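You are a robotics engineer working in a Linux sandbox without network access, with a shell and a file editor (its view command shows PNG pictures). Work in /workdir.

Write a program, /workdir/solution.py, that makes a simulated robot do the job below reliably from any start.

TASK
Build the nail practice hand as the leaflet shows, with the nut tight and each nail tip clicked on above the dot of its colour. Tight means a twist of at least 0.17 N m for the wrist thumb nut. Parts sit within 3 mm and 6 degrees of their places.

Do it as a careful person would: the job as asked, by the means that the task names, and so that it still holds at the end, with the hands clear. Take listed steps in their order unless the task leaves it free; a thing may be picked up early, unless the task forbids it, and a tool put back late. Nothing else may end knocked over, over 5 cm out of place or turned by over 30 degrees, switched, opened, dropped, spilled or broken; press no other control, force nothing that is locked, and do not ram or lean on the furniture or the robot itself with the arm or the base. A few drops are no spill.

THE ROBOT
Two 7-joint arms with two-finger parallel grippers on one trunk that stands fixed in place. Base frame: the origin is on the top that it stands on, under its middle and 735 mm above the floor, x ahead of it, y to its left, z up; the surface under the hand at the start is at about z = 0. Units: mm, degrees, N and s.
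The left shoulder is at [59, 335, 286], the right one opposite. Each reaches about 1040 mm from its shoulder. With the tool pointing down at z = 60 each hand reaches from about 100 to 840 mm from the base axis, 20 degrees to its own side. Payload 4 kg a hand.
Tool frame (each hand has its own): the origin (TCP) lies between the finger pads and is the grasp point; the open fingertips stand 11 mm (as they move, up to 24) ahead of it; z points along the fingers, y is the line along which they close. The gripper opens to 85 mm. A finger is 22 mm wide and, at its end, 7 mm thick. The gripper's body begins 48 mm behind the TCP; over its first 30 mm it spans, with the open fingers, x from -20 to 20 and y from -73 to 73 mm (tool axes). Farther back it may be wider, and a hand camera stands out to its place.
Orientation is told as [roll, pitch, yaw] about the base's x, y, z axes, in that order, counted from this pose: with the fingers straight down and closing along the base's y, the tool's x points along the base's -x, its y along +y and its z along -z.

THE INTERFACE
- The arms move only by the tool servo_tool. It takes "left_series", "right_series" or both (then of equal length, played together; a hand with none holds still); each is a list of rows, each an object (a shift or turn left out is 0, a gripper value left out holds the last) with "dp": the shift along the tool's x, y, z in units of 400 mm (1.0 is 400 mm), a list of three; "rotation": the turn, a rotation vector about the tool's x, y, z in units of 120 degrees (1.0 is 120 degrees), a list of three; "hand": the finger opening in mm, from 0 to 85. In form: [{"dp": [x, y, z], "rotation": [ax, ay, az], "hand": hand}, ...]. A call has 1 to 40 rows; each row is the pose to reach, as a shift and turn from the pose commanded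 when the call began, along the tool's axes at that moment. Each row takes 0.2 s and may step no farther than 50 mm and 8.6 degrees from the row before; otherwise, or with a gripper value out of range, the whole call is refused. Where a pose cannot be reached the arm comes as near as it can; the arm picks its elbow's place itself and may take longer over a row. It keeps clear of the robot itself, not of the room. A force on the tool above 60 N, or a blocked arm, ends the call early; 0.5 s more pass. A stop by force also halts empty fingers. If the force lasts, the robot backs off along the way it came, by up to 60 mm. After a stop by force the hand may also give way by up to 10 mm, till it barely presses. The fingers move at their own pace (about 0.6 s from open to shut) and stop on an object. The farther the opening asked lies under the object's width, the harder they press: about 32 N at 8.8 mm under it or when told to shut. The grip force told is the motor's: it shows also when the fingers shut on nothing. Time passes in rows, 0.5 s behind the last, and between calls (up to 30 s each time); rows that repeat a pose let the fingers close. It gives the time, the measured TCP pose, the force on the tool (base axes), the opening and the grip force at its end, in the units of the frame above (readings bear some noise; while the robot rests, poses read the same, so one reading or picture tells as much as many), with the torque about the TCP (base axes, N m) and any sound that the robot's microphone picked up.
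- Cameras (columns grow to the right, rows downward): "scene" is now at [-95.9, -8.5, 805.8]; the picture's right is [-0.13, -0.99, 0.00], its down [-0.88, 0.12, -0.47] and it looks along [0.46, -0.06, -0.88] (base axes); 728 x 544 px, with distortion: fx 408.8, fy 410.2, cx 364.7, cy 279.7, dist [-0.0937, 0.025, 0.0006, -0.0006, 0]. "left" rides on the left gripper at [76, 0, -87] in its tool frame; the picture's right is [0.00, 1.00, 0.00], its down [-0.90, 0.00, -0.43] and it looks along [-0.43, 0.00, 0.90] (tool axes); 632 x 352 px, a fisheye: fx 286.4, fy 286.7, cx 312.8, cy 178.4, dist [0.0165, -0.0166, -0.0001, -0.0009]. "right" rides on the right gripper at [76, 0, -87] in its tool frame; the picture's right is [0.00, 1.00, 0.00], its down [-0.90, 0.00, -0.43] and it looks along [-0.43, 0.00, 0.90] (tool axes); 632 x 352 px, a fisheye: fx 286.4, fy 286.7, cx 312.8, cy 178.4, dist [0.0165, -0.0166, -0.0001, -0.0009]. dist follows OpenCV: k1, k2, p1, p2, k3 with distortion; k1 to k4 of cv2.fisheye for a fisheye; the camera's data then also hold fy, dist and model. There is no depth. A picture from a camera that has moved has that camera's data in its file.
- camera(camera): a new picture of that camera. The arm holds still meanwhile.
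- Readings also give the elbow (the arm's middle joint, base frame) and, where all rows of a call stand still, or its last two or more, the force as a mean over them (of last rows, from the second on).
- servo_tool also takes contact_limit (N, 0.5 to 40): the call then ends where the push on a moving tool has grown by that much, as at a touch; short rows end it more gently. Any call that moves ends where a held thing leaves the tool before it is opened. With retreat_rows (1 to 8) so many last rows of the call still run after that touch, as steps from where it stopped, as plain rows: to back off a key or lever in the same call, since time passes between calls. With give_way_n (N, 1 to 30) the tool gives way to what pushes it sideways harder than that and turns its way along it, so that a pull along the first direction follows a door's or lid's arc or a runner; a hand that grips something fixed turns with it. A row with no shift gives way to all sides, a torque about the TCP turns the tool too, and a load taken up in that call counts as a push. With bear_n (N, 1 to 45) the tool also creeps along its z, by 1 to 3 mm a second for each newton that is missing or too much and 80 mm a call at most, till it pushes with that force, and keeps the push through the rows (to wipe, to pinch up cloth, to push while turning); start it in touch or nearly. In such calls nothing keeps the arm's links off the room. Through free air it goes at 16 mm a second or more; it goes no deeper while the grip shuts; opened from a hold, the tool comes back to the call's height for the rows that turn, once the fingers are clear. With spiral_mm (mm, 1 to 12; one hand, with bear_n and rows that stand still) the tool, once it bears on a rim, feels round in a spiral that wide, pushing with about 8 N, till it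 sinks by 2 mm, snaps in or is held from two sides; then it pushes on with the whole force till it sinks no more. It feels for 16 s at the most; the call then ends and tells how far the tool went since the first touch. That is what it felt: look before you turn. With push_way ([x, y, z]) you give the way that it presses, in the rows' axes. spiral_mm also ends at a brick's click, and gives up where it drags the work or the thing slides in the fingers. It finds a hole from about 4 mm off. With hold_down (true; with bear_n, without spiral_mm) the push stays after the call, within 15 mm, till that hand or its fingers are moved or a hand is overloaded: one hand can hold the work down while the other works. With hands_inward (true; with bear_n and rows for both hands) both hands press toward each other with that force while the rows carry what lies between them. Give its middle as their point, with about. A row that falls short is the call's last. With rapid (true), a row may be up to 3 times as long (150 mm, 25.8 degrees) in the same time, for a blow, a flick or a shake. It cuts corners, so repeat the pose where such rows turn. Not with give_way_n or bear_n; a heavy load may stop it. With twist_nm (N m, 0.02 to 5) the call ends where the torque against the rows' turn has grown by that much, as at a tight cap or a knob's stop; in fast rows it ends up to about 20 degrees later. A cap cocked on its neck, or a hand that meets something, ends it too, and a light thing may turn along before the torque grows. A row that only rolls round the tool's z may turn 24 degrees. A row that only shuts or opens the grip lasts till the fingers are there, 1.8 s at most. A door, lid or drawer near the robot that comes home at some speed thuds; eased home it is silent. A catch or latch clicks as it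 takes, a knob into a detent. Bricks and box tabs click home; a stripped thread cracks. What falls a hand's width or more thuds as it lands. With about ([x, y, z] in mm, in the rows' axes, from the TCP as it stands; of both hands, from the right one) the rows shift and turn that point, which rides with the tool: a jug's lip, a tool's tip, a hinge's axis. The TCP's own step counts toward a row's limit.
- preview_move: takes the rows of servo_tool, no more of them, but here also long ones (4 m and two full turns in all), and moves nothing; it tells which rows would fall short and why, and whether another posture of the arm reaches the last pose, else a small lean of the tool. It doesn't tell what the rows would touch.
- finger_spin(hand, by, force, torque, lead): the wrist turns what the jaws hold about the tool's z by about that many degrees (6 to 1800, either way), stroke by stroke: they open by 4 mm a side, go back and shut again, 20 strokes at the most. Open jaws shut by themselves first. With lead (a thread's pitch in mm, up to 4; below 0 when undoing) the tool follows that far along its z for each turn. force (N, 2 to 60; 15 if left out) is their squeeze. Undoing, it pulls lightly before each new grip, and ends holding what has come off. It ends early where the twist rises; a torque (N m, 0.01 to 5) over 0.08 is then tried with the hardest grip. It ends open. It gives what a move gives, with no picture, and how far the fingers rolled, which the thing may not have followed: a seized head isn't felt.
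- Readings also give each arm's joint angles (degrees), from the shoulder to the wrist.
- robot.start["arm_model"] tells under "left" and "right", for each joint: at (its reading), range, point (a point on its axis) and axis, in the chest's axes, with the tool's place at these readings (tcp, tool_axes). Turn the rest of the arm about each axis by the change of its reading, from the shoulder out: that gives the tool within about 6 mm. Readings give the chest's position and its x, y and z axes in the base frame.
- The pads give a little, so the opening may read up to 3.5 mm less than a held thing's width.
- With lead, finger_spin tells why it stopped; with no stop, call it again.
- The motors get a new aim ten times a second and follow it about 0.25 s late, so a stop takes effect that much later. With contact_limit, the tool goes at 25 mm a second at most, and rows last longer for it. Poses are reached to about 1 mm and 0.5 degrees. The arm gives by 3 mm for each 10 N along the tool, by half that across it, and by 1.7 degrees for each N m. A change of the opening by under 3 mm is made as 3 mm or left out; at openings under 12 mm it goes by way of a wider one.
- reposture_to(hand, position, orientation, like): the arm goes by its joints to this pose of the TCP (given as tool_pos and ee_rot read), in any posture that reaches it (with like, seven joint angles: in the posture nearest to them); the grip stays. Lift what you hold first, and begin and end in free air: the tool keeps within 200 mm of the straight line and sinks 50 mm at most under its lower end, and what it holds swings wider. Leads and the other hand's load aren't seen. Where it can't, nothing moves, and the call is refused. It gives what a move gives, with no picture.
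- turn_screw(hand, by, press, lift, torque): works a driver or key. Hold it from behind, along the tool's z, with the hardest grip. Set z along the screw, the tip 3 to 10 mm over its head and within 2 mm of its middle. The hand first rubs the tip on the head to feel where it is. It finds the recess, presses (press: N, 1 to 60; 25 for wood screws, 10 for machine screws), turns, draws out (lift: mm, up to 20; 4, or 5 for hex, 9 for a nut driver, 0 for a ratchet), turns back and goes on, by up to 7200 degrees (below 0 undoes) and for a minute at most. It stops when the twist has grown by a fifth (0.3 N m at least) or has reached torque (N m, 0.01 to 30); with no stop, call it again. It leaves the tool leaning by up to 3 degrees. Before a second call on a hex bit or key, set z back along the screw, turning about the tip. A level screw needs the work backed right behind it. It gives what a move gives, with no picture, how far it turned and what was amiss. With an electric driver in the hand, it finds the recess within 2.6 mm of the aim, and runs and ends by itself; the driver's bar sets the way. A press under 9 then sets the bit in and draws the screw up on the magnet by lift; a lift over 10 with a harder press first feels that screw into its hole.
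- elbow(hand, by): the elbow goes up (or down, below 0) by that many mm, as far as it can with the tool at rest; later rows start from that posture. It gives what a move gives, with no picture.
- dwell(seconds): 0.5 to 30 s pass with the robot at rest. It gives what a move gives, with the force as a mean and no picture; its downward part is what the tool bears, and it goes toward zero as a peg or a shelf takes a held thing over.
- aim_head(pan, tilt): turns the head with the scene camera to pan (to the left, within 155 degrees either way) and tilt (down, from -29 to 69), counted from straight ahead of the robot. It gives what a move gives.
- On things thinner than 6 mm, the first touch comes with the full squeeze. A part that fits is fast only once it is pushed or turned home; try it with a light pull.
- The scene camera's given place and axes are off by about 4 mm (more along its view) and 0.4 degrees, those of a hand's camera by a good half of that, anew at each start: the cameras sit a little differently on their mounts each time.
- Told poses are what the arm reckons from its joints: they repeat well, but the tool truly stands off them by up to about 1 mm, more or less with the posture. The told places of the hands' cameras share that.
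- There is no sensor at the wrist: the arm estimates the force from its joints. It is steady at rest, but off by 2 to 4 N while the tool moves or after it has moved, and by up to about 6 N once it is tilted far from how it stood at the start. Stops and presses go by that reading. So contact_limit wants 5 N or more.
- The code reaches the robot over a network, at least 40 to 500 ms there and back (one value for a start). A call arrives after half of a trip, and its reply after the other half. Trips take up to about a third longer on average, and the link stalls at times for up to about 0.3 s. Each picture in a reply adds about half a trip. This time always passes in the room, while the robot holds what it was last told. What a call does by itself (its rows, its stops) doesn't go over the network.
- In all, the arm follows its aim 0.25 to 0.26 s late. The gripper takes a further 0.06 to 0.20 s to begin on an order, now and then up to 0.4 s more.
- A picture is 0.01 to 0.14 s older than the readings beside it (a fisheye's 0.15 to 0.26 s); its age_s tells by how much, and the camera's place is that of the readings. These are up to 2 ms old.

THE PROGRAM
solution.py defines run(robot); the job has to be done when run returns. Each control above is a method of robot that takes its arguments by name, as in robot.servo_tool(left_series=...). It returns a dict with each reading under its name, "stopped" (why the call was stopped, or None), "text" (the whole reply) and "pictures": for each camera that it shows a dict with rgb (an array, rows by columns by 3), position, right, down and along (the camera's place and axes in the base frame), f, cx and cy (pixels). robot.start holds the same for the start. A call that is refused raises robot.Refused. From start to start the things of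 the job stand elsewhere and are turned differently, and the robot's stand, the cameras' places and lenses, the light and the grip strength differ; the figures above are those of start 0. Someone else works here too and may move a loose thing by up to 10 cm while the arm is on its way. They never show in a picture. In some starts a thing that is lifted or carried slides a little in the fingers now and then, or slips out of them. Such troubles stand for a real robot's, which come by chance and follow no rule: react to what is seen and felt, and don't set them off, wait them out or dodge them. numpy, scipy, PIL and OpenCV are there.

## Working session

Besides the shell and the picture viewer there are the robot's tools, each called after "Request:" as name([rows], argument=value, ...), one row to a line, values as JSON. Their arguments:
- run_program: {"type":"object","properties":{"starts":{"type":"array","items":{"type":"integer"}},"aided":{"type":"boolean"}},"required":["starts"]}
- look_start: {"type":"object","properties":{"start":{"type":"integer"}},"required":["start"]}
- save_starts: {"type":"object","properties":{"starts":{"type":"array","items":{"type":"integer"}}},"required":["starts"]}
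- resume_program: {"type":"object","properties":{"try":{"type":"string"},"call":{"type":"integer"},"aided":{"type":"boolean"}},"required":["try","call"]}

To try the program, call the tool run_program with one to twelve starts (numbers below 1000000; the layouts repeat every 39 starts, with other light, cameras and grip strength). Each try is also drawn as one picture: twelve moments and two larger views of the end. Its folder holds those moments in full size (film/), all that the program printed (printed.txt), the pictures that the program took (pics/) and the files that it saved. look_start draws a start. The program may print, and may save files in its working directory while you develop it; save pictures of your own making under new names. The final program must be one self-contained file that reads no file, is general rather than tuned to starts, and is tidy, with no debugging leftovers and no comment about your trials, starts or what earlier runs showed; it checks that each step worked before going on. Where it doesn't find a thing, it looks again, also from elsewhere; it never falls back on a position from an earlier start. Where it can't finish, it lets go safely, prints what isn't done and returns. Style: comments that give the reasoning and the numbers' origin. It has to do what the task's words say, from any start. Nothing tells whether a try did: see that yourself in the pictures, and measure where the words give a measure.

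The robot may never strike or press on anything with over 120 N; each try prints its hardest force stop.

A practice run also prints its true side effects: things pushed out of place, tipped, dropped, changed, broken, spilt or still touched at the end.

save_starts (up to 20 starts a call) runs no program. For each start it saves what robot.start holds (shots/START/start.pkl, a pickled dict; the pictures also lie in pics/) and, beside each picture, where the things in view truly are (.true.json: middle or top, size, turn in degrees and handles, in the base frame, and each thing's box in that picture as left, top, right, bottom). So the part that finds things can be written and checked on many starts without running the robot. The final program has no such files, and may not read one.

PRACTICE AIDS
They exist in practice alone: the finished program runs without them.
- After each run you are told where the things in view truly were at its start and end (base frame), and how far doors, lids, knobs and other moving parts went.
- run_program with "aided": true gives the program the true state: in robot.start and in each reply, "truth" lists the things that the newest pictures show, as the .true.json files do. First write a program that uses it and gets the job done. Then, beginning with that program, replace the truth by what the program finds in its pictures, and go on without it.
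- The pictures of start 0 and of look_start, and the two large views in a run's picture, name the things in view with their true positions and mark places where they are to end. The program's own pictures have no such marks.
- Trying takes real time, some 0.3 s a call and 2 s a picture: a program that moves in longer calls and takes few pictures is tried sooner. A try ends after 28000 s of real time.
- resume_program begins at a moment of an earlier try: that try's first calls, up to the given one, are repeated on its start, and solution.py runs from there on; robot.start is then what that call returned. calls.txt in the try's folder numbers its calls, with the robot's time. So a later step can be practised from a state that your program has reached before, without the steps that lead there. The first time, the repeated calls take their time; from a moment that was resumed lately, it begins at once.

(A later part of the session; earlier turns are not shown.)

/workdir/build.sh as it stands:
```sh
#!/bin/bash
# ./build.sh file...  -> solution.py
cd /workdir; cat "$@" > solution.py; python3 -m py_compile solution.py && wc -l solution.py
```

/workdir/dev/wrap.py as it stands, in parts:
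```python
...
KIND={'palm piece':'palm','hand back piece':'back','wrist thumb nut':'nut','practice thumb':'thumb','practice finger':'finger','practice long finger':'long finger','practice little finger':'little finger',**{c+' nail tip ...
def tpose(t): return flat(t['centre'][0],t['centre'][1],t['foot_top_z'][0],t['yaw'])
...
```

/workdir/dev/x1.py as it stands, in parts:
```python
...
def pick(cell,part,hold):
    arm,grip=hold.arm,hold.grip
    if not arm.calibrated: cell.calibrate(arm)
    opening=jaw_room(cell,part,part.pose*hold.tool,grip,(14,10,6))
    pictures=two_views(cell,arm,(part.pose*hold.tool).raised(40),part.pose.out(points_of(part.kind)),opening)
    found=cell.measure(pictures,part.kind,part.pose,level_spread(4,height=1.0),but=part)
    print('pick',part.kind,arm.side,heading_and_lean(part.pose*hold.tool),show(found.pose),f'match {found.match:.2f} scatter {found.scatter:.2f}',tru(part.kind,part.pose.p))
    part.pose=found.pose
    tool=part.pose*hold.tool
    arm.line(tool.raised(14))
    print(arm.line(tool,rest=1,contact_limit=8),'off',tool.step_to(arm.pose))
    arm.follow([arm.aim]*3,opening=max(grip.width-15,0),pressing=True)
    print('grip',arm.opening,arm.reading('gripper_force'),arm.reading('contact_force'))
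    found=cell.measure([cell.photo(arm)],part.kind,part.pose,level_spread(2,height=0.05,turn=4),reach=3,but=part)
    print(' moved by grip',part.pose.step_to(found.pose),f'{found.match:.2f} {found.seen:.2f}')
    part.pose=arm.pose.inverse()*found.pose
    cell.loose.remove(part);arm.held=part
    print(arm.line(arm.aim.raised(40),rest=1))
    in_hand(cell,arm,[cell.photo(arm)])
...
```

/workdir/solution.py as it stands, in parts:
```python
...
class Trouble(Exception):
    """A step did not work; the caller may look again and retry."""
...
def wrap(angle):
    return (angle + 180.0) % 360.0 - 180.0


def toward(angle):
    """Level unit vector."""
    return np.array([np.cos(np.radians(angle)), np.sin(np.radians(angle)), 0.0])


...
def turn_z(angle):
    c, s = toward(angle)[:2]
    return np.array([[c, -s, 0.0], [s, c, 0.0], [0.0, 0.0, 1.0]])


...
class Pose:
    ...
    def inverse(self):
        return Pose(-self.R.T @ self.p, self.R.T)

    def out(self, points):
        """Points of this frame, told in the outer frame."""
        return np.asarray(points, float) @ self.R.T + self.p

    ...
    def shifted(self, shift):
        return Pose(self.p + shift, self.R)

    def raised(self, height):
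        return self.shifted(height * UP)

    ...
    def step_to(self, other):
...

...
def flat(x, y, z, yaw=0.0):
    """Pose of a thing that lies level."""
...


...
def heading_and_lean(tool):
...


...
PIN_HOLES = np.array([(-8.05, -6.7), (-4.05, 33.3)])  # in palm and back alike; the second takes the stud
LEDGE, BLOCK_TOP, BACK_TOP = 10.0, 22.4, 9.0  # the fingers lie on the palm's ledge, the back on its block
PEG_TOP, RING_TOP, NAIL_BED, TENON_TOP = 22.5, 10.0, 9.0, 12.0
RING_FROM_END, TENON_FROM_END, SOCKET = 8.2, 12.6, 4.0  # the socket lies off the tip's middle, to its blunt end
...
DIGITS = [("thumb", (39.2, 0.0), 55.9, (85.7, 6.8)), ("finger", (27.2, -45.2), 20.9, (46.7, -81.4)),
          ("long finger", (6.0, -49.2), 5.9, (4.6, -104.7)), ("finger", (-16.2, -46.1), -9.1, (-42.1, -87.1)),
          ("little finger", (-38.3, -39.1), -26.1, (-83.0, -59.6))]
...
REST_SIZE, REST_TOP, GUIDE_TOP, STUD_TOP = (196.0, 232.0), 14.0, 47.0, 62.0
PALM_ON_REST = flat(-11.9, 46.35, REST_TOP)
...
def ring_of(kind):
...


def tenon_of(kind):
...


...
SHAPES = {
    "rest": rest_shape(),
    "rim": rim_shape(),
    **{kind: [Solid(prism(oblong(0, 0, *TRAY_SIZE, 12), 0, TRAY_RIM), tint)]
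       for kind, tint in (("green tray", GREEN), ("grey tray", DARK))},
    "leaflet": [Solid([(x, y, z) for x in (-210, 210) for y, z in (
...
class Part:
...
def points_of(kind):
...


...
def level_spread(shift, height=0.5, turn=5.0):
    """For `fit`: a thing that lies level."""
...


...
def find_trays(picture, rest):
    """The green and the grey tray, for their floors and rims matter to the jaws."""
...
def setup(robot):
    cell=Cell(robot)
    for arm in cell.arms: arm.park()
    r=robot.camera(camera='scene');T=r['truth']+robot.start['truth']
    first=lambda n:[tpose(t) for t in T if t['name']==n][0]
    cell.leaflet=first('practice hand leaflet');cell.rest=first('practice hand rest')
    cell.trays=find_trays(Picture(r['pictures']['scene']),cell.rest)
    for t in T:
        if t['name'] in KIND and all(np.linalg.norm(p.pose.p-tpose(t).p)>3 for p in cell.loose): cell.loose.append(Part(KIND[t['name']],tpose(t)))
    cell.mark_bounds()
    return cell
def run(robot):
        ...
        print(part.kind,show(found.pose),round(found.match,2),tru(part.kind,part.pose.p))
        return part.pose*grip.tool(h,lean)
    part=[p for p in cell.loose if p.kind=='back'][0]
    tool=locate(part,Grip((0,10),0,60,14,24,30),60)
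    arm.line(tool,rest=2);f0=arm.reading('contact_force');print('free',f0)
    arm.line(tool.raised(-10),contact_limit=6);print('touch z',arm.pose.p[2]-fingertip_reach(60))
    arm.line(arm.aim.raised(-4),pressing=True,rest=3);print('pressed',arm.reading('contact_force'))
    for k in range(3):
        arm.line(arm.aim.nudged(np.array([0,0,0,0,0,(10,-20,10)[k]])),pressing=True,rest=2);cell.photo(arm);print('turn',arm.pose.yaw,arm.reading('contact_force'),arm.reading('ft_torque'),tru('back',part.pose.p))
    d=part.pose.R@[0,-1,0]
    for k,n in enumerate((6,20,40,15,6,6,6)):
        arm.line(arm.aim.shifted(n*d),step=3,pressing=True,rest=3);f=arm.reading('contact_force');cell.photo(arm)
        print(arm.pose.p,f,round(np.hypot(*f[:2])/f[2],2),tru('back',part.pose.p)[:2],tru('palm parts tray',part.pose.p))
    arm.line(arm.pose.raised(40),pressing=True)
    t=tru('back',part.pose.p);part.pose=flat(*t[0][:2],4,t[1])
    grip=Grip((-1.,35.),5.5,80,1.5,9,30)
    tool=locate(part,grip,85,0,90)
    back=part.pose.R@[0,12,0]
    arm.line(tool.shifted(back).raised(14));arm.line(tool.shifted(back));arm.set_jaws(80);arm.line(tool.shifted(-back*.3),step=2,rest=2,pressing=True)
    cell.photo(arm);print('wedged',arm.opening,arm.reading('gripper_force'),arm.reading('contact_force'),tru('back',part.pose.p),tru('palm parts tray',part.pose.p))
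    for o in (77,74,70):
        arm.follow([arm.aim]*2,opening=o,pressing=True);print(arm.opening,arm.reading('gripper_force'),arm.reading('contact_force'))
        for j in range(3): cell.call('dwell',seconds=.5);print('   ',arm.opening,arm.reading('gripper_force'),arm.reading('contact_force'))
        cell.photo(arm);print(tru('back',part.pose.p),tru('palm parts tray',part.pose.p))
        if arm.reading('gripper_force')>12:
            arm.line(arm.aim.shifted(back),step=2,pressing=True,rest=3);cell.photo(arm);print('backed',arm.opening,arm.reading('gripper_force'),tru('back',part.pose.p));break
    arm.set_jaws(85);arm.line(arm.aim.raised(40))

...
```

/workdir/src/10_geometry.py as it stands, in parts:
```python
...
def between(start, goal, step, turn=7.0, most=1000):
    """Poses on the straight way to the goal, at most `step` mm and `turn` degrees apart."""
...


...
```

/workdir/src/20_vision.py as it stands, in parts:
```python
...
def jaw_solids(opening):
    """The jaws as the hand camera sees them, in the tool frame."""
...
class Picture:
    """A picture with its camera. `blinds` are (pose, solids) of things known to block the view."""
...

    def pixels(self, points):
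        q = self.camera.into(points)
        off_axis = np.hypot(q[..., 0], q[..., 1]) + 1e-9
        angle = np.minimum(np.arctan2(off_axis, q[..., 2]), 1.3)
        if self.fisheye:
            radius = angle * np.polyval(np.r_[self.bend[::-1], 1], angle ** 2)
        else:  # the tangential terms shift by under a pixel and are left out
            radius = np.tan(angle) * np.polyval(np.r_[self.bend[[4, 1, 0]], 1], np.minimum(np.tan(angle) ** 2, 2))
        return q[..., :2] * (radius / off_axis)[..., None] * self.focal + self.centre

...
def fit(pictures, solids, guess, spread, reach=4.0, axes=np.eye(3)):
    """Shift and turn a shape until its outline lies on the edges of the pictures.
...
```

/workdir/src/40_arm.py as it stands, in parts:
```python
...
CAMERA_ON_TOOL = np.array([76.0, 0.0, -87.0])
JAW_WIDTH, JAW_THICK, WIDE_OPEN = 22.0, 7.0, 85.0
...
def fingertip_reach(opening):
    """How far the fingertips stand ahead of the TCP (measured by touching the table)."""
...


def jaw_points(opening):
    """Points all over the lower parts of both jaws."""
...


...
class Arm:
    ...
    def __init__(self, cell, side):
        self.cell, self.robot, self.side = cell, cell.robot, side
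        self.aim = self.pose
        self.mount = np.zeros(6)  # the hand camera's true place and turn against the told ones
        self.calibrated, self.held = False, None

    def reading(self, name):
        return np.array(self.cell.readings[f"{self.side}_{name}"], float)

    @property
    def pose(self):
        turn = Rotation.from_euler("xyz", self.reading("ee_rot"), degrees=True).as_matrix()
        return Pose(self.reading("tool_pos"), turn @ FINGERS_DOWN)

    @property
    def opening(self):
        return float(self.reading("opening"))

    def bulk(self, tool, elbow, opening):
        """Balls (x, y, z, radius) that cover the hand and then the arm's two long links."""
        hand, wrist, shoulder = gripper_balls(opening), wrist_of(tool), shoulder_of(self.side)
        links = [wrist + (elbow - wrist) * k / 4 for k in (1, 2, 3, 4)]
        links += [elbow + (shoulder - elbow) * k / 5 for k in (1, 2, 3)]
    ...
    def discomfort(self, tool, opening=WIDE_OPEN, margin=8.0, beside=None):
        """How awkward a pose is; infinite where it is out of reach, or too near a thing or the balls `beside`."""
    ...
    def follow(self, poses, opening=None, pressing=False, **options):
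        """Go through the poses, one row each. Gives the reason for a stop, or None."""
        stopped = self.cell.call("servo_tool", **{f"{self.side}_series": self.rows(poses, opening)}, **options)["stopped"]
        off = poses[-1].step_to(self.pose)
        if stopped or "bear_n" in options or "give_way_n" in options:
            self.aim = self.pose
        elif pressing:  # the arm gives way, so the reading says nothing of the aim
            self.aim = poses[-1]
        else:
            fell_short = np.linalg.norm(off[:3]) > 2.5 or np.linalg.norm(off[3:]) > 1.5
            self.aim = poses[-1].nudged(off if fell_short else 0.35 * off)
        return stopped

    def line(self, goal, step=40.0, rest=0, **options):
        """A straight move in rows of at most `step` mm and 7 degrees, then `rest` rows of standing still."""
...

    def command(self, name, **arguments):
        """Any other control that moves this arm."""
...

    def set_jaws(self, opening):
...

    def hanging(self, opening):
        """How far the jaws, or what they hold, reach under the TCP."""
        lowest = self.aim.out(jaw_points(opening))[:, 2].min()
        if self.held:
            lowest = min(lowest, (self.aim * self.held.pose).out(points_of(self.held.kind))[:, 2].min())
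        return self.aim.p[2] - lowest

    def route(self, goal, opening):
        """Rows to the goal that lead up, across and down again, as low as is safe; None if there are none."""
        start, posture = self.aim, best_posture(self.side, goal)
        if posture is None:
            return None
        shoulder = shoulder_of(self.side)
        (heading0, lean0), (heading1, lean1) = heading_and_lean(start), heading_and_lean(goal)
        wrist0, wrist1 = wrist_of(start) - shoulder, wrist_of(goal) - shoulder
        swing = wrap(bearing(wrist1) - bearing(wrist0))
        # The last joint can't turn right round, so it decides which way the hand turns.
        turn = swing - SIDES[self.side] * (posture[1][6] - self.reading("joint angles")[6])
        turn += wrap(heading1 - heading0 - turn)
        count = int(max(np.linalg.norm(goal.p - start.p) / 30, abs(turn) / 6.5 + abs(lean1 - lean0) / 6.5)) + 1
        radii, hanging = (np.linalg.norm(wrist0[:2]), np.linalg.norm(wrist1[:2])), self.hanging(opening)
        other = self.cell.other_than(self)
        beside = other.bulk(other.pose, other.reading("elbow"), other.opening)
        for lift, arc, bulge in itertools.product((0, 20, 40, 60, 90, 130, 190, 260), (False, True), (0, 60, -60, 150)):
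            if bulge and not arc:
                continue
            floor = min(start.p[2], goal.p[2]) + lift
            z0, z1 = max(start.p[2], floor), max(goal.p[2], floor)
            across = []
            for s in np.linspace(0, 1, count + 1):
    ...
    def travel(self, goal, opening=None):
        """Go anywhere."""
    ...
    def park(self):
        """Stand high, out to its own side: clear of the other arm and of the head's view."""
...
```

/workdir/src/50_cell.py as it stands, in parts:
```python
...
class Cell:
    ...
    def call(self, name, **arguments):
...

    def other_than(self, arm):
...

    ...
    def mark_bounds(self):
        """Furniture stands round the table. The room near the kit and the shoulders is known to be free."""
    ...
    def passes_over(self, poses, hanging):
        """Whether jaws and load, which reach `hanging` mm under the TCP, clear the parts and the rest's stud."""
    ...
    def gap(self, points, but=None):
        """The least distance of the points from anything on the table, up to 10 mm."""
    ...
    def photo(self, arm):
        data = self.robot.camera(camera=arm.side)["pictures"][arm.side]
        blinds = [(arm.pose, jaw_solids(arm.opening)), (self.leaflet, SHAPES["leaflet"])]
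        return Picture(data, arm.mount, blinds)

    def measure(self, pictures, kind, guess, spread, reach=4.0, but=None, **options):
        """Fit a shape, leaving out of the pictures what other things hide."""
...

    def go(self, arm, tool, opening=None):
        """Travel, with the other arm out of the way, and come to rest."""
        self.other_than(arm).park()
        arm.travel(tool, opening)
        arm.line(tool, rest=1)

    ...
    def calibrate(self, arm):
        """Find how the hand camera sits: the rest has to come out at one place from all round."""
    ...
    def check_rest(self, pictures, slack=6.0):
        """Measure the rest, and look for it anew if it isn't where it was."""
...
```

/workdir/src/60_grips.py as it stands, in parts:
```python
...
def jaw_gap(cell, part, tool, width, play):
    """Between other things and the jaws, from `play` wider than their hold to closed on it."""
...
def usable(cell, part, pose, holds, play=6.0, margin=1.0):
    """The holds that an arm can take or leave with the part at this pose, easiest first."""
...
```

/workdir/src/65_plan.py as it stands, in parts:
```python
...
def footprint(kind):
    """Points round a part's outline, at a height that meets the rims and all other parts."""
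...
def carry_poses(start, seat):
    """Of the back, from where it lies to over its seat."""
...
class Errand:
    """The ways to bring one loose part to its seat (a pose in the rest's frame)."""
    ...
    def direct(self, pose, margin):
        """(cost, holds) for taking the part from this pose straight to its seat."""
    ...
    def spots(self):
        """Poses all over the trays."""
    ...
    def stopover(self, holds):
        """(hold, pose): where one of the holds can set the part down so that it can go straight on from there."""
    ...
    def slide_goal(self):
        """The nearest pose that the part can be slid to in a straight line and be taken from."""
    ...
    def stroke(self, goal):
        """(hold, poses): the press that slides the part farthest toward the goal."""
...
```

View /workdir/tmp/a.png

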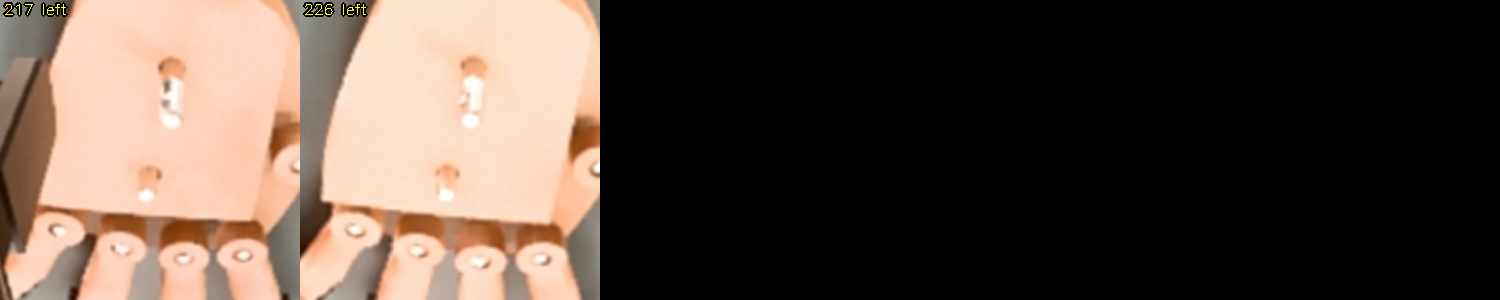

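```bash
cd /workdir; python - <<'EOF'
s=open('src/50_cell.py').read()
s=s.replace('''        blinds = [(arm.pose, jaw_solids(arm.opening)), (self.leaflet, SHAPES["leaflet"])]
        return Picture(data, arm.mount, blinds)
''','''        blinds = [(each.pose, jaw_solids(each.opening)) for each in self.arms] + [(self.leaflet, SHAPES["leaflet"])]
        return Picture(data, arm.mount, blinds + ([(arm.pose * arm.held.pose, SHAPES[arm.held.kind])] if arm.held else []))

    def two_views(self, arm, hover, points, opening=None):
        """Pictures from straight above the points and then from `hover`: together they also tell heights."""
        heading, middle = toward(heading_and_lean(hover)[0]), points.mean(0)
        over = middle + heading * max(((points - middle) @ heading).max() - 18, 0)  # the picture ends soon on that side
        pictures = []
        for share, lift in itertools.product((1.0, 0.5), (0, 35)):
            above = hover.shifted(share * (over - hover.out(CAMERA_ON_TOOL)) * (1, 1, 0)).raised(lift)
            hanging = arm.hanging(above, opening or arm.opening)
            if self.passes_over([above], hanging) and np.isfinite(arm.discomfort(above, opening or arm.opening)):
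                self.go(arm, above, opening)
                pictures.append(self.photo(arm))
                break
        self.go(arm, hover, opening)
        return pictures + [self.photo(arm)]
''')
s=s.replace('''    def go(self, arm, tool, opening=None):
        """Travel, with the other arm out of the way, and come to rest."""
        self.other_than(arm).park()
''','''    def go(self, arm, tool, opening=None):
        """Travel, with the other arm out of the way, and come to rest."""
        self.other_than(arm).park()
''')
open('src/50_cell.py','w').write(s)
s=open('src/40_arm.py').read()
a=s.index('    def hanging(');b=s.index('    def route(')
s=s[:a]+'''    def hanging(self, tool, opening):
        """How far the jaws, or what they hold, reach under the TCP."""
        lowest = tool.out(jaw_points(opening))[:, 2].min()
        if self.held:
            lowest = min(lowest, (tool * self.held.pose).out(points_of(self.held.kind))[:, 2].min())
        return tool.p[2] - lowest

'''+s[b:]
s=s.replace("        radii, hanging = (np.linalg.norm(wrist0[:2]), np.linalg.norm(wrist1[:2])), self.hanging(opening)\n","        radii = np.linalg.norm(wrist0[:2]), np.linalg.norm(wrist1[:2])\n        hanging = max(self.hanging(tool, width) for tool in (start, goal) for width in (opening, self.opening))\n")
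s=s.replace('''    @property
    def opening(self):''','''    @property
    def force(self):
        return self.reading("contact_force")

    @property
    def opening(self):''')
open('src/40_arm.py','w').write(s)
EOF
cat > src/70_skills.py <<'EOF'


# --------------------------------------------------------------------------
# Handling the loose parts
# --------------------------------------------------------------------------
HOVER = 40.0  # over a hold: the pads clear the parts, and the camera still sees them large
STIFF_ALONG, STIFF_ACROSS = 3.3, 6.7  # N a millimetre, of the arm along and across the tool


def locate(cell, part, hold, opening):
    """Measure a loose part closely, and end hovering over the hold."""
    if not hold.arm.calibrated:
        cell.calibrate(hold.arm)
    pictures = cell.two_views(hold.arm, (part.pose * hold.tool).raised(HOVER), part.pose.out(points_of(part.kind)), opening)
    return remeasure(cell, part, pictures)


def remeasure(cell, part, pictures):
    ground = flat(*part.pose.p[:2], cell.ground(part.pose.p), part.pose.yaw)
    size = np.ptp(points_of(part.kind)[:, 0])
    rough = cell.measure(pictures, part.kind, ground, level_spread(6, turn=12), reach=3 + size / 12, but=part)
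    found = cell.measure(pictures, part.kind, flat(*rough.pose.p[:2], ground.p[2], rough.pose.yaw),
                         level_spread(3, height=1.0), reach=3, but=part)
    print("located", part.kind, show(found.pose), f"{found.match:.2f} {found.seen:.2f} {found.scatter:.2f}", tru(part.kind, part.pose.p))  # DEV
    if found.match < 0.5:
        raise Trouble(f"the {part.kind} is not where it was")
    part.pose = flat(*found.pose.p, found.pose.yaw)


def lower(arm, goal, limit=8.0):
    """Go down to the goal till something is met. Gives the height left to go."""
    if arm.aim.p[2] - goal.p[2] > 22:
        arm.line(goal.raised(16), contact_limit=limit + 6, step=20.0)
    if arm.pose.p[2] - goal.p[2] < 22:
        arm.line(goal, step=4.0, rest=1, contact_limit=limit)
    return arm.pose.p[2] - goal.p[2]


def withdraw(arm, height=HOVER):
    arm.line(arm.pose.raised(height), rest=1, step=15.0)


def pick(cell, part, hold):
    """Take a part in one hand, and measure how it sits there."""
    arm = hold.arm

    def widest_play():
        return next((play for play in (14, 10, 6) if jaw_gap(cell, part, part.pose * hold.tool, hold.width, play) > 1.5), 6)

    locate(cell, part, hold, min(hold.width + widest_play(), WIDE_OPEN))
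    arm.set_jaws(min(hold.width + widest_play(), WIDE_OPEN))
    tool = part.pose * hold.tool
    if lower(arm, tool) > 1.5:
        raise Trouble(f"the jaws don't get down beside the {part.kind}")
    print("  at grip", tool.step_to(arm.pose), arm.force)  # DEV
    arm.follow([arm.aim] * 3, opening=max(hold.width - 15, 0), pressing=True)
    if abs(arm.opening - hold.width) > 2.5:
        raise Trouble(f"the jaws closed to {arm.opening} mm on the {part.kind}")
    # Closing shifts and turns the part only toward the middle between the jaws.
    found = cell.measure([cell.photo(arm)], part.kind, part.pose, [0.5, 2, 0.05, 0.05, 0.05, 4], reach=3, but=part,
                         axes=turn_z(arm.pose.yaw))
    print("  gripped", arm.opening, arm.reading("gripper_force"), part.pose.step_to(found.pose), f"{found.match:.2f}")  # DEV
    cell.loose.remove(part)
    arm.held, arm.grip, part.pose = part, arm.opening, arm.pose.inverse() * found.pose
    arm.line(arm.aim.raised(HOVER), step=12.0)
    arm.check_grip()


def in_hand(cell, arm, picture):
    """Measure the held part anew. It may have slid along the pads, or swung between them."""
    part, solids = arm.held, SHAPES[arm.held.kind]
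    picture, guess, axes = picture.without(solids), arm.pose * part.pose, turn_z(arm.pose.yaw)
    found = fit([picture], solids, guess, [0.4, 0.6, 0.2, 0.5, 1.0, 1.0], reach=2, axes=axes)
    slid = fit([picture], solids, guess, [5, 1, 2, 1, 8, 2], reach=8, axes=axes)
    slid = fit([picture], solids, slid.pose, [2, 1, 1, 1, 4, 1], reach=2.5, axes=axes)
    for f in (found, slid): d = guess.step_to(f.pose); print("  in hand", d[:3] @ axes, d[3:] @ axes, f"{f.match:.2f} {f.seen:.2f} {f.scatter:.2f}", show(f.pose), tru(part.kind, guess.p))  # DEV
    if slid.match > found.match + 0.12:
        found = slid
    part.pose = arm.pose.inverse() * found.pose
    return found


def let_go(arm, play=8.0):
    """Open the jaws a little; gives the part, with its pose in the base frame."""
    part, tool = arm.held, arm.pose
    arm.follow([tool] * 3, opening=min(arm.grip + play, WIDE_OPEN), pressing=True)
    arm.held, part.pose = None, tool * part.pose
    return part


def put_down(cell, arm, pose):
    cell.go(arm, pose.raised(HOVER) * arm.held.pose.inverse())
    in_hand(cell, arm, cell.photo(arm))
    lower(arm, pose.raised(-1.5) * arm.held.pose.inverse(), limit=6.0)
    part = let_go(arm, 10.0)
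    part.pose = flat(*part.pose.p[:2], pose.p[2], part.pose.yaw)
    cell.loose.append(part)
    withdraw(arm)


def press_on(arm, tool, depth=2.5):
    """Set the jaws' ends on a top and lean on it lightly. Gives how much higher than expected it was met."""
    lower(arm, tool.raised(-6), limit=5.0)
    met = arm.pose.p[2] - tool.p[2]
    arm.line(arm.aim.raised(-depth), pressing=True, rest=2)
    return met


def slide(cell, errand, hold, steps):
    """Slide a part by pressing on it: the pads hold on it better than it does on the ground."""
    part, arm = errand.part, hold.arm
    locate(cell, part, hold, hold.width)
    start = part.pose
    free = arm.force
    met = press_on(arm, start * hold.tool)
    print("  pressed", round(met, 1), arm.force - free)  # DEV
    if abs(met) > 3.5:
        raise Trouble(f"the top of the {part.kind} is not at its height")
    pressed = start.inverse() * arm.aim
    goal = flat(*steps[-1].p[:2], start.p[2], steps[-1].yaw)
    arm.follow([pose * pressed for pose in between(start, goal, 6.0, 3.5, most=38) + [goal] * 2], pressing=True)
    print("  slid", start.step_to(goal), arm.force - free)  # DEV
    part.pose = goal
    withdraw(arm)
    remeasure(cell, part, [cell.photo(arm)])


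# --------------------------------------------------------------------------
# Putting the parts on
# --------------------------------------------------------------------------
def sight_seat(cell, arm, hover, seat, base, focus):
    """Where the seat truly is; `base` is the built part that carries it, None for the rest's own pins."""
    pictures = cell.two_views(arm, hover, (cell.rest * seat).out(focus))
    before = cell.rest
    rest = cell.check_rest(pictures)
    print("  rest", show(rest.pose), f"{rest.match:.2f} {rest.seen:.2f}", tru("practice hand rest", before.p))  # DEV
    if np.linalg.norm(cell.rest.p - before.p) > 12 or abs(wrap(cell.rest.yaw - before.yaw)) > 5:
        raise Trouble("the rest has been moved")
    if base is None:
        return rest.pose * seat, pictures[-1]
    # On their pins and in their cradles the parts have about a millimetre of play.
    found = cell.measure(pictures, base.kind, rest.pose * base.pose, level_spread(1.0, turn=1.0), reach=2.5, but=base)
    print("  base", base.kind, (rest.pose * base.pose).step_to(found.pose), f"{found.match:.2f} {found.seen:.2f}")  # DEV
    return found.pose * base.pose.inverse() * seat, pictures[-1]


def hover_over(cell, arm, seat):
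    target = cell.rest * seat
    return target.raised(CARRY_HEIGHT - target.p[2]) * arm.held.pose.inverse()


def tries_round(radius):
    """Sideways offsets to try in turn when a part misses its peg."""
    return [np.zeros(3)] * 2 + [radius * ring * toward(angle + 45 * ring) for ring in (1, 2) for angle in (45, 225, 135, 315)]


def mount(cell, arm, seat, base, focus, depth):
    """Lower the held part onto pins or a peg that enter it by `depth`."""
    for offset in tries_round(1.1):
        target, picture = sight_seat(cell, arm, hover_over(cell, arm, seat), seat, base, focus)
        arm.check_grip()
        in_hand(cell, arm, picture)
        tool = target.shifted(offset) * arm.held.pose.inverse()
        arm.line(tool.raised(depth + 4), rest=1)
        free = arm.force
        short = lower(arm, tool.raised(-2.5)) - 2.5
        print("  down", round(short, 1), tool.step_to(arm.pose), arm.force - free, arm.reading("ft_torque"))  # DEV
        if short < 1.8:
            break
        arm.line(arm.aim.raised(depth + 6))
    else:
        raise Trouble(f"the {arm.held.kind} doesn't go on")


def leave_built(cell, arm, seat):
    part = let_go(arm, 7.0)
    part.pose = seat
    cell.built.append(part)
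    withdraw(arm)
    picture = cell.photo(arm)
    found = cell.measure([picture], part.kind, cell.rest * seat, level_spread(2, height=1.0, turn=3), reach=3, but=part)
    print("  left", part.kind, (cell.rest * seat).step_to(found.pose), f"{found.match:.2f} {found.seen:.2f}", tru(part.kind, found.pose.p), "wanted", show(cell.rest * seat))  # DEV
    return part


class Clamp:
    """The back between both hands. `frame` is the pose that they are told to hold it at."""

    def __init__(self, cell, part, holds):
        self.cell, self.part, self.holds, self.frame = cell, part, holds, part.pose
        self.arms = [hold.arm for hold in holds]
        middles = [hold.tool.out((0, 0, fingertip_reach(hold.width))) * (1, 1, 0) for hold in holds]
        inward = (middles[1] - middles[0]) / np.linalg.norm(middles[1] - middles[0])
        self.inward, self.gap = [inward, -inward], 7.0

    def tools(self, frame, gap):
        return [frame * hold.tool.shifted(-gap * way) for hold, way in zip(self.holds, self.inward)]

    def move(self, frame, gap=None, step=12.0, **options):
        frames = between(self.frame, frame, step, 3.0)
        gaps = np.linspace(self.gap, self.gap if gap is None else gap, len(frames) + 1)[1:]
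        rows = [self.tools(*pair) for pair in zip(frames, gaps)]
        self.frame, self.gap = frame, gaps[-1]
        for k in range(0, len(rows), 30):
            piece = rows[k:k + 30] + rows[k:k + 30][-1:] * 3
            series = {f"{arm.side}_series": arm.rows(poses) for arm, poses in zip(self.arms, zip(*piece))}
            stopped = self.cell.call("servo_tool", **series, **options)["stopped"]
            for arm, tool in zip(self.arms, piece[-1]):
                arm.aim = arm.pose if stopped else tool
            if stopped:
                raise Trouble(f"the hands were stopped round the back: {stopped}")
        print("  clamp", show(frame), round(self.gap, 1), *[(arm.aim.step_to(arm.pose), arm.force) for arm in self.arms])  # DEV

    def squeeze(self):
        return np.mean([-(arm.force - free) @ (self.frame.R @ way) for arm, free, way in zip(self.arms, self.free, self.inward)])

    def take(self):
        (lead, mate), cell, part = self.arms, self.cell, self.part
        locate(cell, part, self.holds[0], CLAMP_OPENING)
        self.frame = part.pose.raised(HOVER)
        near, far = self.tools(self.frame, self.gap)
        lead.line(near)
        mate.travel(self.tools(self.frame.raised(25), 30.0)[1], CLAMP_OPENING)
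        mate.line(far)
        self.move(part.pose.raised(14))
        self.move(part.pose, step=4.0, contact_limit=10)
        self.free = [arm.force for arm in self.arms]
        self.move(self.frame, gap=0.0)
        for _ in range(4):
            missing = 20.0 - self.squeeze()
            print("  squeeze", round(self.squeeze(), 1))  # DEV
            if missing < 4:
                break
            self.move(self.frame, gap=self.gap - max(missing / STIFF_ACROSS, 1.2))
        found = cell.measure([cell.photo(lead)], "back", part.pose, level_spread(2, height=0.05, turn=3), reach=4, but=part)
        print("  clamped", part.pose.step_to(found.pose), f"{found.match:.2f} {found.seen:.2f}")  # DEV
        cell.loose.remove(part)
        lead.held, part.pose = part, lead.pose.inverse() * found.pose

    def sight(self):
        """The back's true pose now."""
        lead = self.arms[0]
        picture = self.cell.photo(lead)
        found = fit([picture.without(SHAPES["back"])], SHAPES["back"], lead.pose * self.part.pose, [1, 1, 1, 1, 1, 1], reach=4)
        print("  back", (lead.pose * self.part.pose).step_to(found.pose), f"{found.match:.2f} {found.seen:.2f} squeeze {self.squeeze():.0f}", show(found.pose), tru("back", found.pose.p))  # DEV
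        return found, picture


def mount_back(cell, part, holds, seat):
    lead, clamp = holds[0].arm, Clamp(cell, part, holds)
    if not lead.calibrated:
        cell.calibrate(lead)
    hover = carry_poses(part.pose, cell.rest * seat)[-1] * holds[0].tool
    target = sight_seat(cell, lead, hover, seat, None, np.c_[PIN_HOLES, (0, 0)])[0]
    clamp.take()
    path = carry_poses(clamp.frame, target)
    clamp.move(path[0])
    clamp.sight()
    clamp.move(path[-1])
    for height in (CARRY_HEIGHT - 4, STUD_TOP - 7, GUIDE_TOP - 5):
        found, picture = clamp.sight()
        clamp.move(target.raised(height - target.p[2]) * found.pose.inverse() * clamp.frame, step=3.0)
    clamp.sight()
    clamp.move(clamp.frame, gap=7.0)
    lead.held, part.pose = None, seat
    cell.built.append(part)
    clamp.move(clamp.frame.raised(60))
    cell.photo(lead); print("  left", tru("back", target.p), show(target))  # DEV
EOF
python - <<'EOF'
s=open('/workdir/src/20_vision.py').read()
s=s.replace('''    def pixels(self, points):''','''    def without(self, solids):
        """The same picture, for looking at a thing that is among its blinds."""
        twin = copy.copy(self)
        twin.blinds = [blind for blind in self.blinds if blind[1] is not solids]
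        return twin

    def pixels(self, points):''')
open('/workdir/src/20_vision.py','w').write(s)
s=open('/workdir/src/40_arm.py').read()
s=s.replace("        self.calibrated, self.held = False, None\n","        self.calibrated, self.held, self.grip = False, None, 0.0\n")
s=s.replace('''    def hanging(''','''    def check_grip(self):
        if self.opening < self.grip - 3:
            raise Trouble(f"the {self.held.kind} has slipped out of the jaws")

    def hanging(''')
open('/workdir/src/40_arm.py','w').write(s)
EOF
cat > dev/x3.py <<'EOF'
def show(p): return f'{p.p.round(1)} yaw {p.yaw:.1f} tilt {p.tilt:.1f}'
def tru(kind,near):
    c=[t for t in REC.truth or [] if KIND.get(t['name'],t['name'])==kind]
    if not c: return ''
    t=min(c,key=lambda t:np.linalg.norm(np.array(t['centre'])-near));return f"T{[int(v) for v in t['centre'][:2]]} z{t['foot_top_z'][0]:.0f} yaw {t['yaw']:.0f} tilt {t['tilt']}"
def resurvey(cell):
    for arm in cell.arms: arm.park()
    r=cell.robot.camera(camera='scene');T=list(r['truth'])
    if cell.rest is None: T+=cell.robot.start['truth']
    first=lambda n:[tpose(t) for t in T if t['name']==n][0]
    cell.rest=first('practice hand rest')
    if cell.leaflet is None:
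        cell.leaflet=first('practice hand leaflet');cell.trays=find_trays(Picture(r['pictures']['scene']),cell.rest)
    for tray,name in zip(cell.trays,('palm parts tray','finger parts tray')):
        if any(t['name']==name for t in T): tray.pose=first(name)
    seen=[]
    for t in T:
        if t['name'] in KIND and t['foot_top_z'][0]<13 and all(np.linalg.norm(p.pose.p-tpose(t).p)>3 for p in seen): seen.append(Part(KIND[t['name']],tpose(t)))
    cell.loose=seen+[p for p in cell.loose if not any(q.kind==p.kind for q in seen)]
    cell.mark_bounds()
def fetch(cell,kind,seat):
    for k in range(8):
        part=[p for p in cell.loose if p.kind==kind][0];E=Errand(cell,part,seat)
        cost,holds=E.direct(part.pose,2.0)
        if holds: return part,holds
        H=usable(cell,part,part.pose,E.pinches,margin=2.0);so=H and E.stopover(H[:8])
        if so: print('STAGE',kind);pick(cell,part,so[0]);put_down(cell,so[0].arm,so[1]);continue
        goal=E.slide_goal();st=goal and E.stroke(goal)
        if not st: raise Trouble('stuck')
        print('SLIDE',kind,st[0].arm.side,heading_and_lean(part.pose*st[0].tool));slide(cell,E,*st)
    raise Trouble('too many rounds')
def tip_test(cell,arm,seat,base,k):
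    target,picture=sight_seat(cell,arm,hover_over(cell,arm,seat),seat,base,np.zeros((1,3)));in_hand(cell,arm,picture)
    way=[(1,0),(-1,0),(0,1),(0,-1),(0,0)][k]
    for d in (2.5,2,1.5,1,.5,0,-.5,-1):
        tool=(target*flat(way[0]*d,way[1]*d,0,0 if k<4 else 4*d))*arm.held.pose.inverse()
        arm.line(tool.raised(7),rest=2);free=arm.force;e=tool.raised(7).step_to(arm.pose)
        arm.line(tool.raised(-2.5),step=2.0,rest=3,pressing=True);snap='snap' in cell.readings['text'];z=arm.pose.p[2]-tool.p[2];f=arm.force-free
        if not snap:
            arm.line(tool.raised(-5),step=2.0,rest=3,pressing=True);snap='snap' in cell.readings['text']
        print('  peck',way,d,'err',(e[:3]@target.R)[:2],f'z {z:.1f}',f@target.R,f'then z {arm.pose.p[2]-tool.p[2]:.1f}',(arm.force-free)@target.R,'SNAP' if snap else '')
        if snap: return
def step(cell,kind,seat,base,focus,depth,k=0):
    for attempt in range(3):
        try:
            print('==',kind,len(REC.log));part,holds=fetch(cell,kind,seat);arm=holds[0].arm
            print(' holds',[(h.arm.side,np.round(heading_and_lean(part.pose*h.tool))) for h in holds])
            if kind=='back': mount_back(cell,part,holds,seat);return part
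            pick(cell,part,holds[0])
            if kind=='nut':
                top=seat.raised(STUD_TOP-seat.p[2])
                target,picture=sight_seat(cell,arm,hover_over(cell,arm,seat),top,None,np.zeros((1,3)));in_hand(cell,arm,picture);print(' nut in tool',arm.held.pose.p)
                tool=target*arm.held.pose.inverse();arm.line(tool.raised(4),rest=1);free=arm.force
                print(' nut down',lower(arm,tool.raised(-14),6)-14,arm.force-free);cell.photo(arm);print(tru('nut',target.p),len(REC.log))
                for j in range(4):
                    r=arm.command('finger_spin',by=1800,force=20,torque=0.22,lead=1.0);cell.photo(arm);print(arm.pose.p,arm.force-free,tru('nut',target.p),tru('practice hand rest',target.p))
                    if 'twist' in r['text'] or 'tight' in r['text']: break
            elif 'tip' in kind: tip_test(cell,arm,seat,base,k)
            else: mount(cell,arm,seat,base,np.array(focus,float).reshape(-1,3),depth)
            return leave_built(cell,arm,seat)
        except Trouble as t:
            print('TROUBLE',t)
            if kind=='back' and attempt: raise
            for arm in cell.arms:
                if arm.held and arm.opening>arm.grip-3 and kind!='back':
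                    put_down(cell,arm,min(Errand(cell,arm.held,seat).spots(),key=lambda p:arm.discomfort((p*arm.held.pose.inverse()))-cell.gap(p.out(footprint(kind)))*3+np.linalg.norm(p.p-arm.pose.p)/100))
                elif arm.held: arm.held=None
                elif arm.pose.p[2]<100: arm.set_jaws(min(arm.opening+6,85));withdraw(arm)
            resurvey(cell)
def run(robot):
    cell=Cell(robot);resurvey(cell)
    palm=step(cell,'palm',PALM_ON_REST,None,np.c_[PIN_HOLES,[0,0]],STUD_TOP-REST_TOP)
    fingers={}
    for k in (4,1,0,3,2):
        kind,peg,direction,dot=DIGITS[k]
        fingers[k]=step(cell,kind,PALM_ON_REST*flat(*peg,LEDGE,direction)*flat(*-ring_of(kind)),palm,[ring_of(kind),tenon_of(kind)],PEG_TOP-LEDGE)
    step(cell,'back',PALM_ON_REST.raised(BLOCK_TOP),None,None,0)
    step(cell,'nut',PALM_ON_REST*flat(*PIN_HOLES[1],BLOCK_TOP+BACK_TOP),None,None,0)
    for k,c in enumerate(('red','white','pink','purple','teal')):
        f=fingers[k]
        if f: step(cell,c+' tip',f.pose*flat(0,tenon_of(f.kind)[1]-SOCKET,NAIL_BED),f,None,0,k)
    for arm in cell.arms: arm.park()
EOF
./build.sh src/[0-7]*.py dev/x3.py dev/wrap.py; python -c "import solution"; python -m pyflakes solution.py 2>/dev/null | head
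```

```text
1743 solution.py
```

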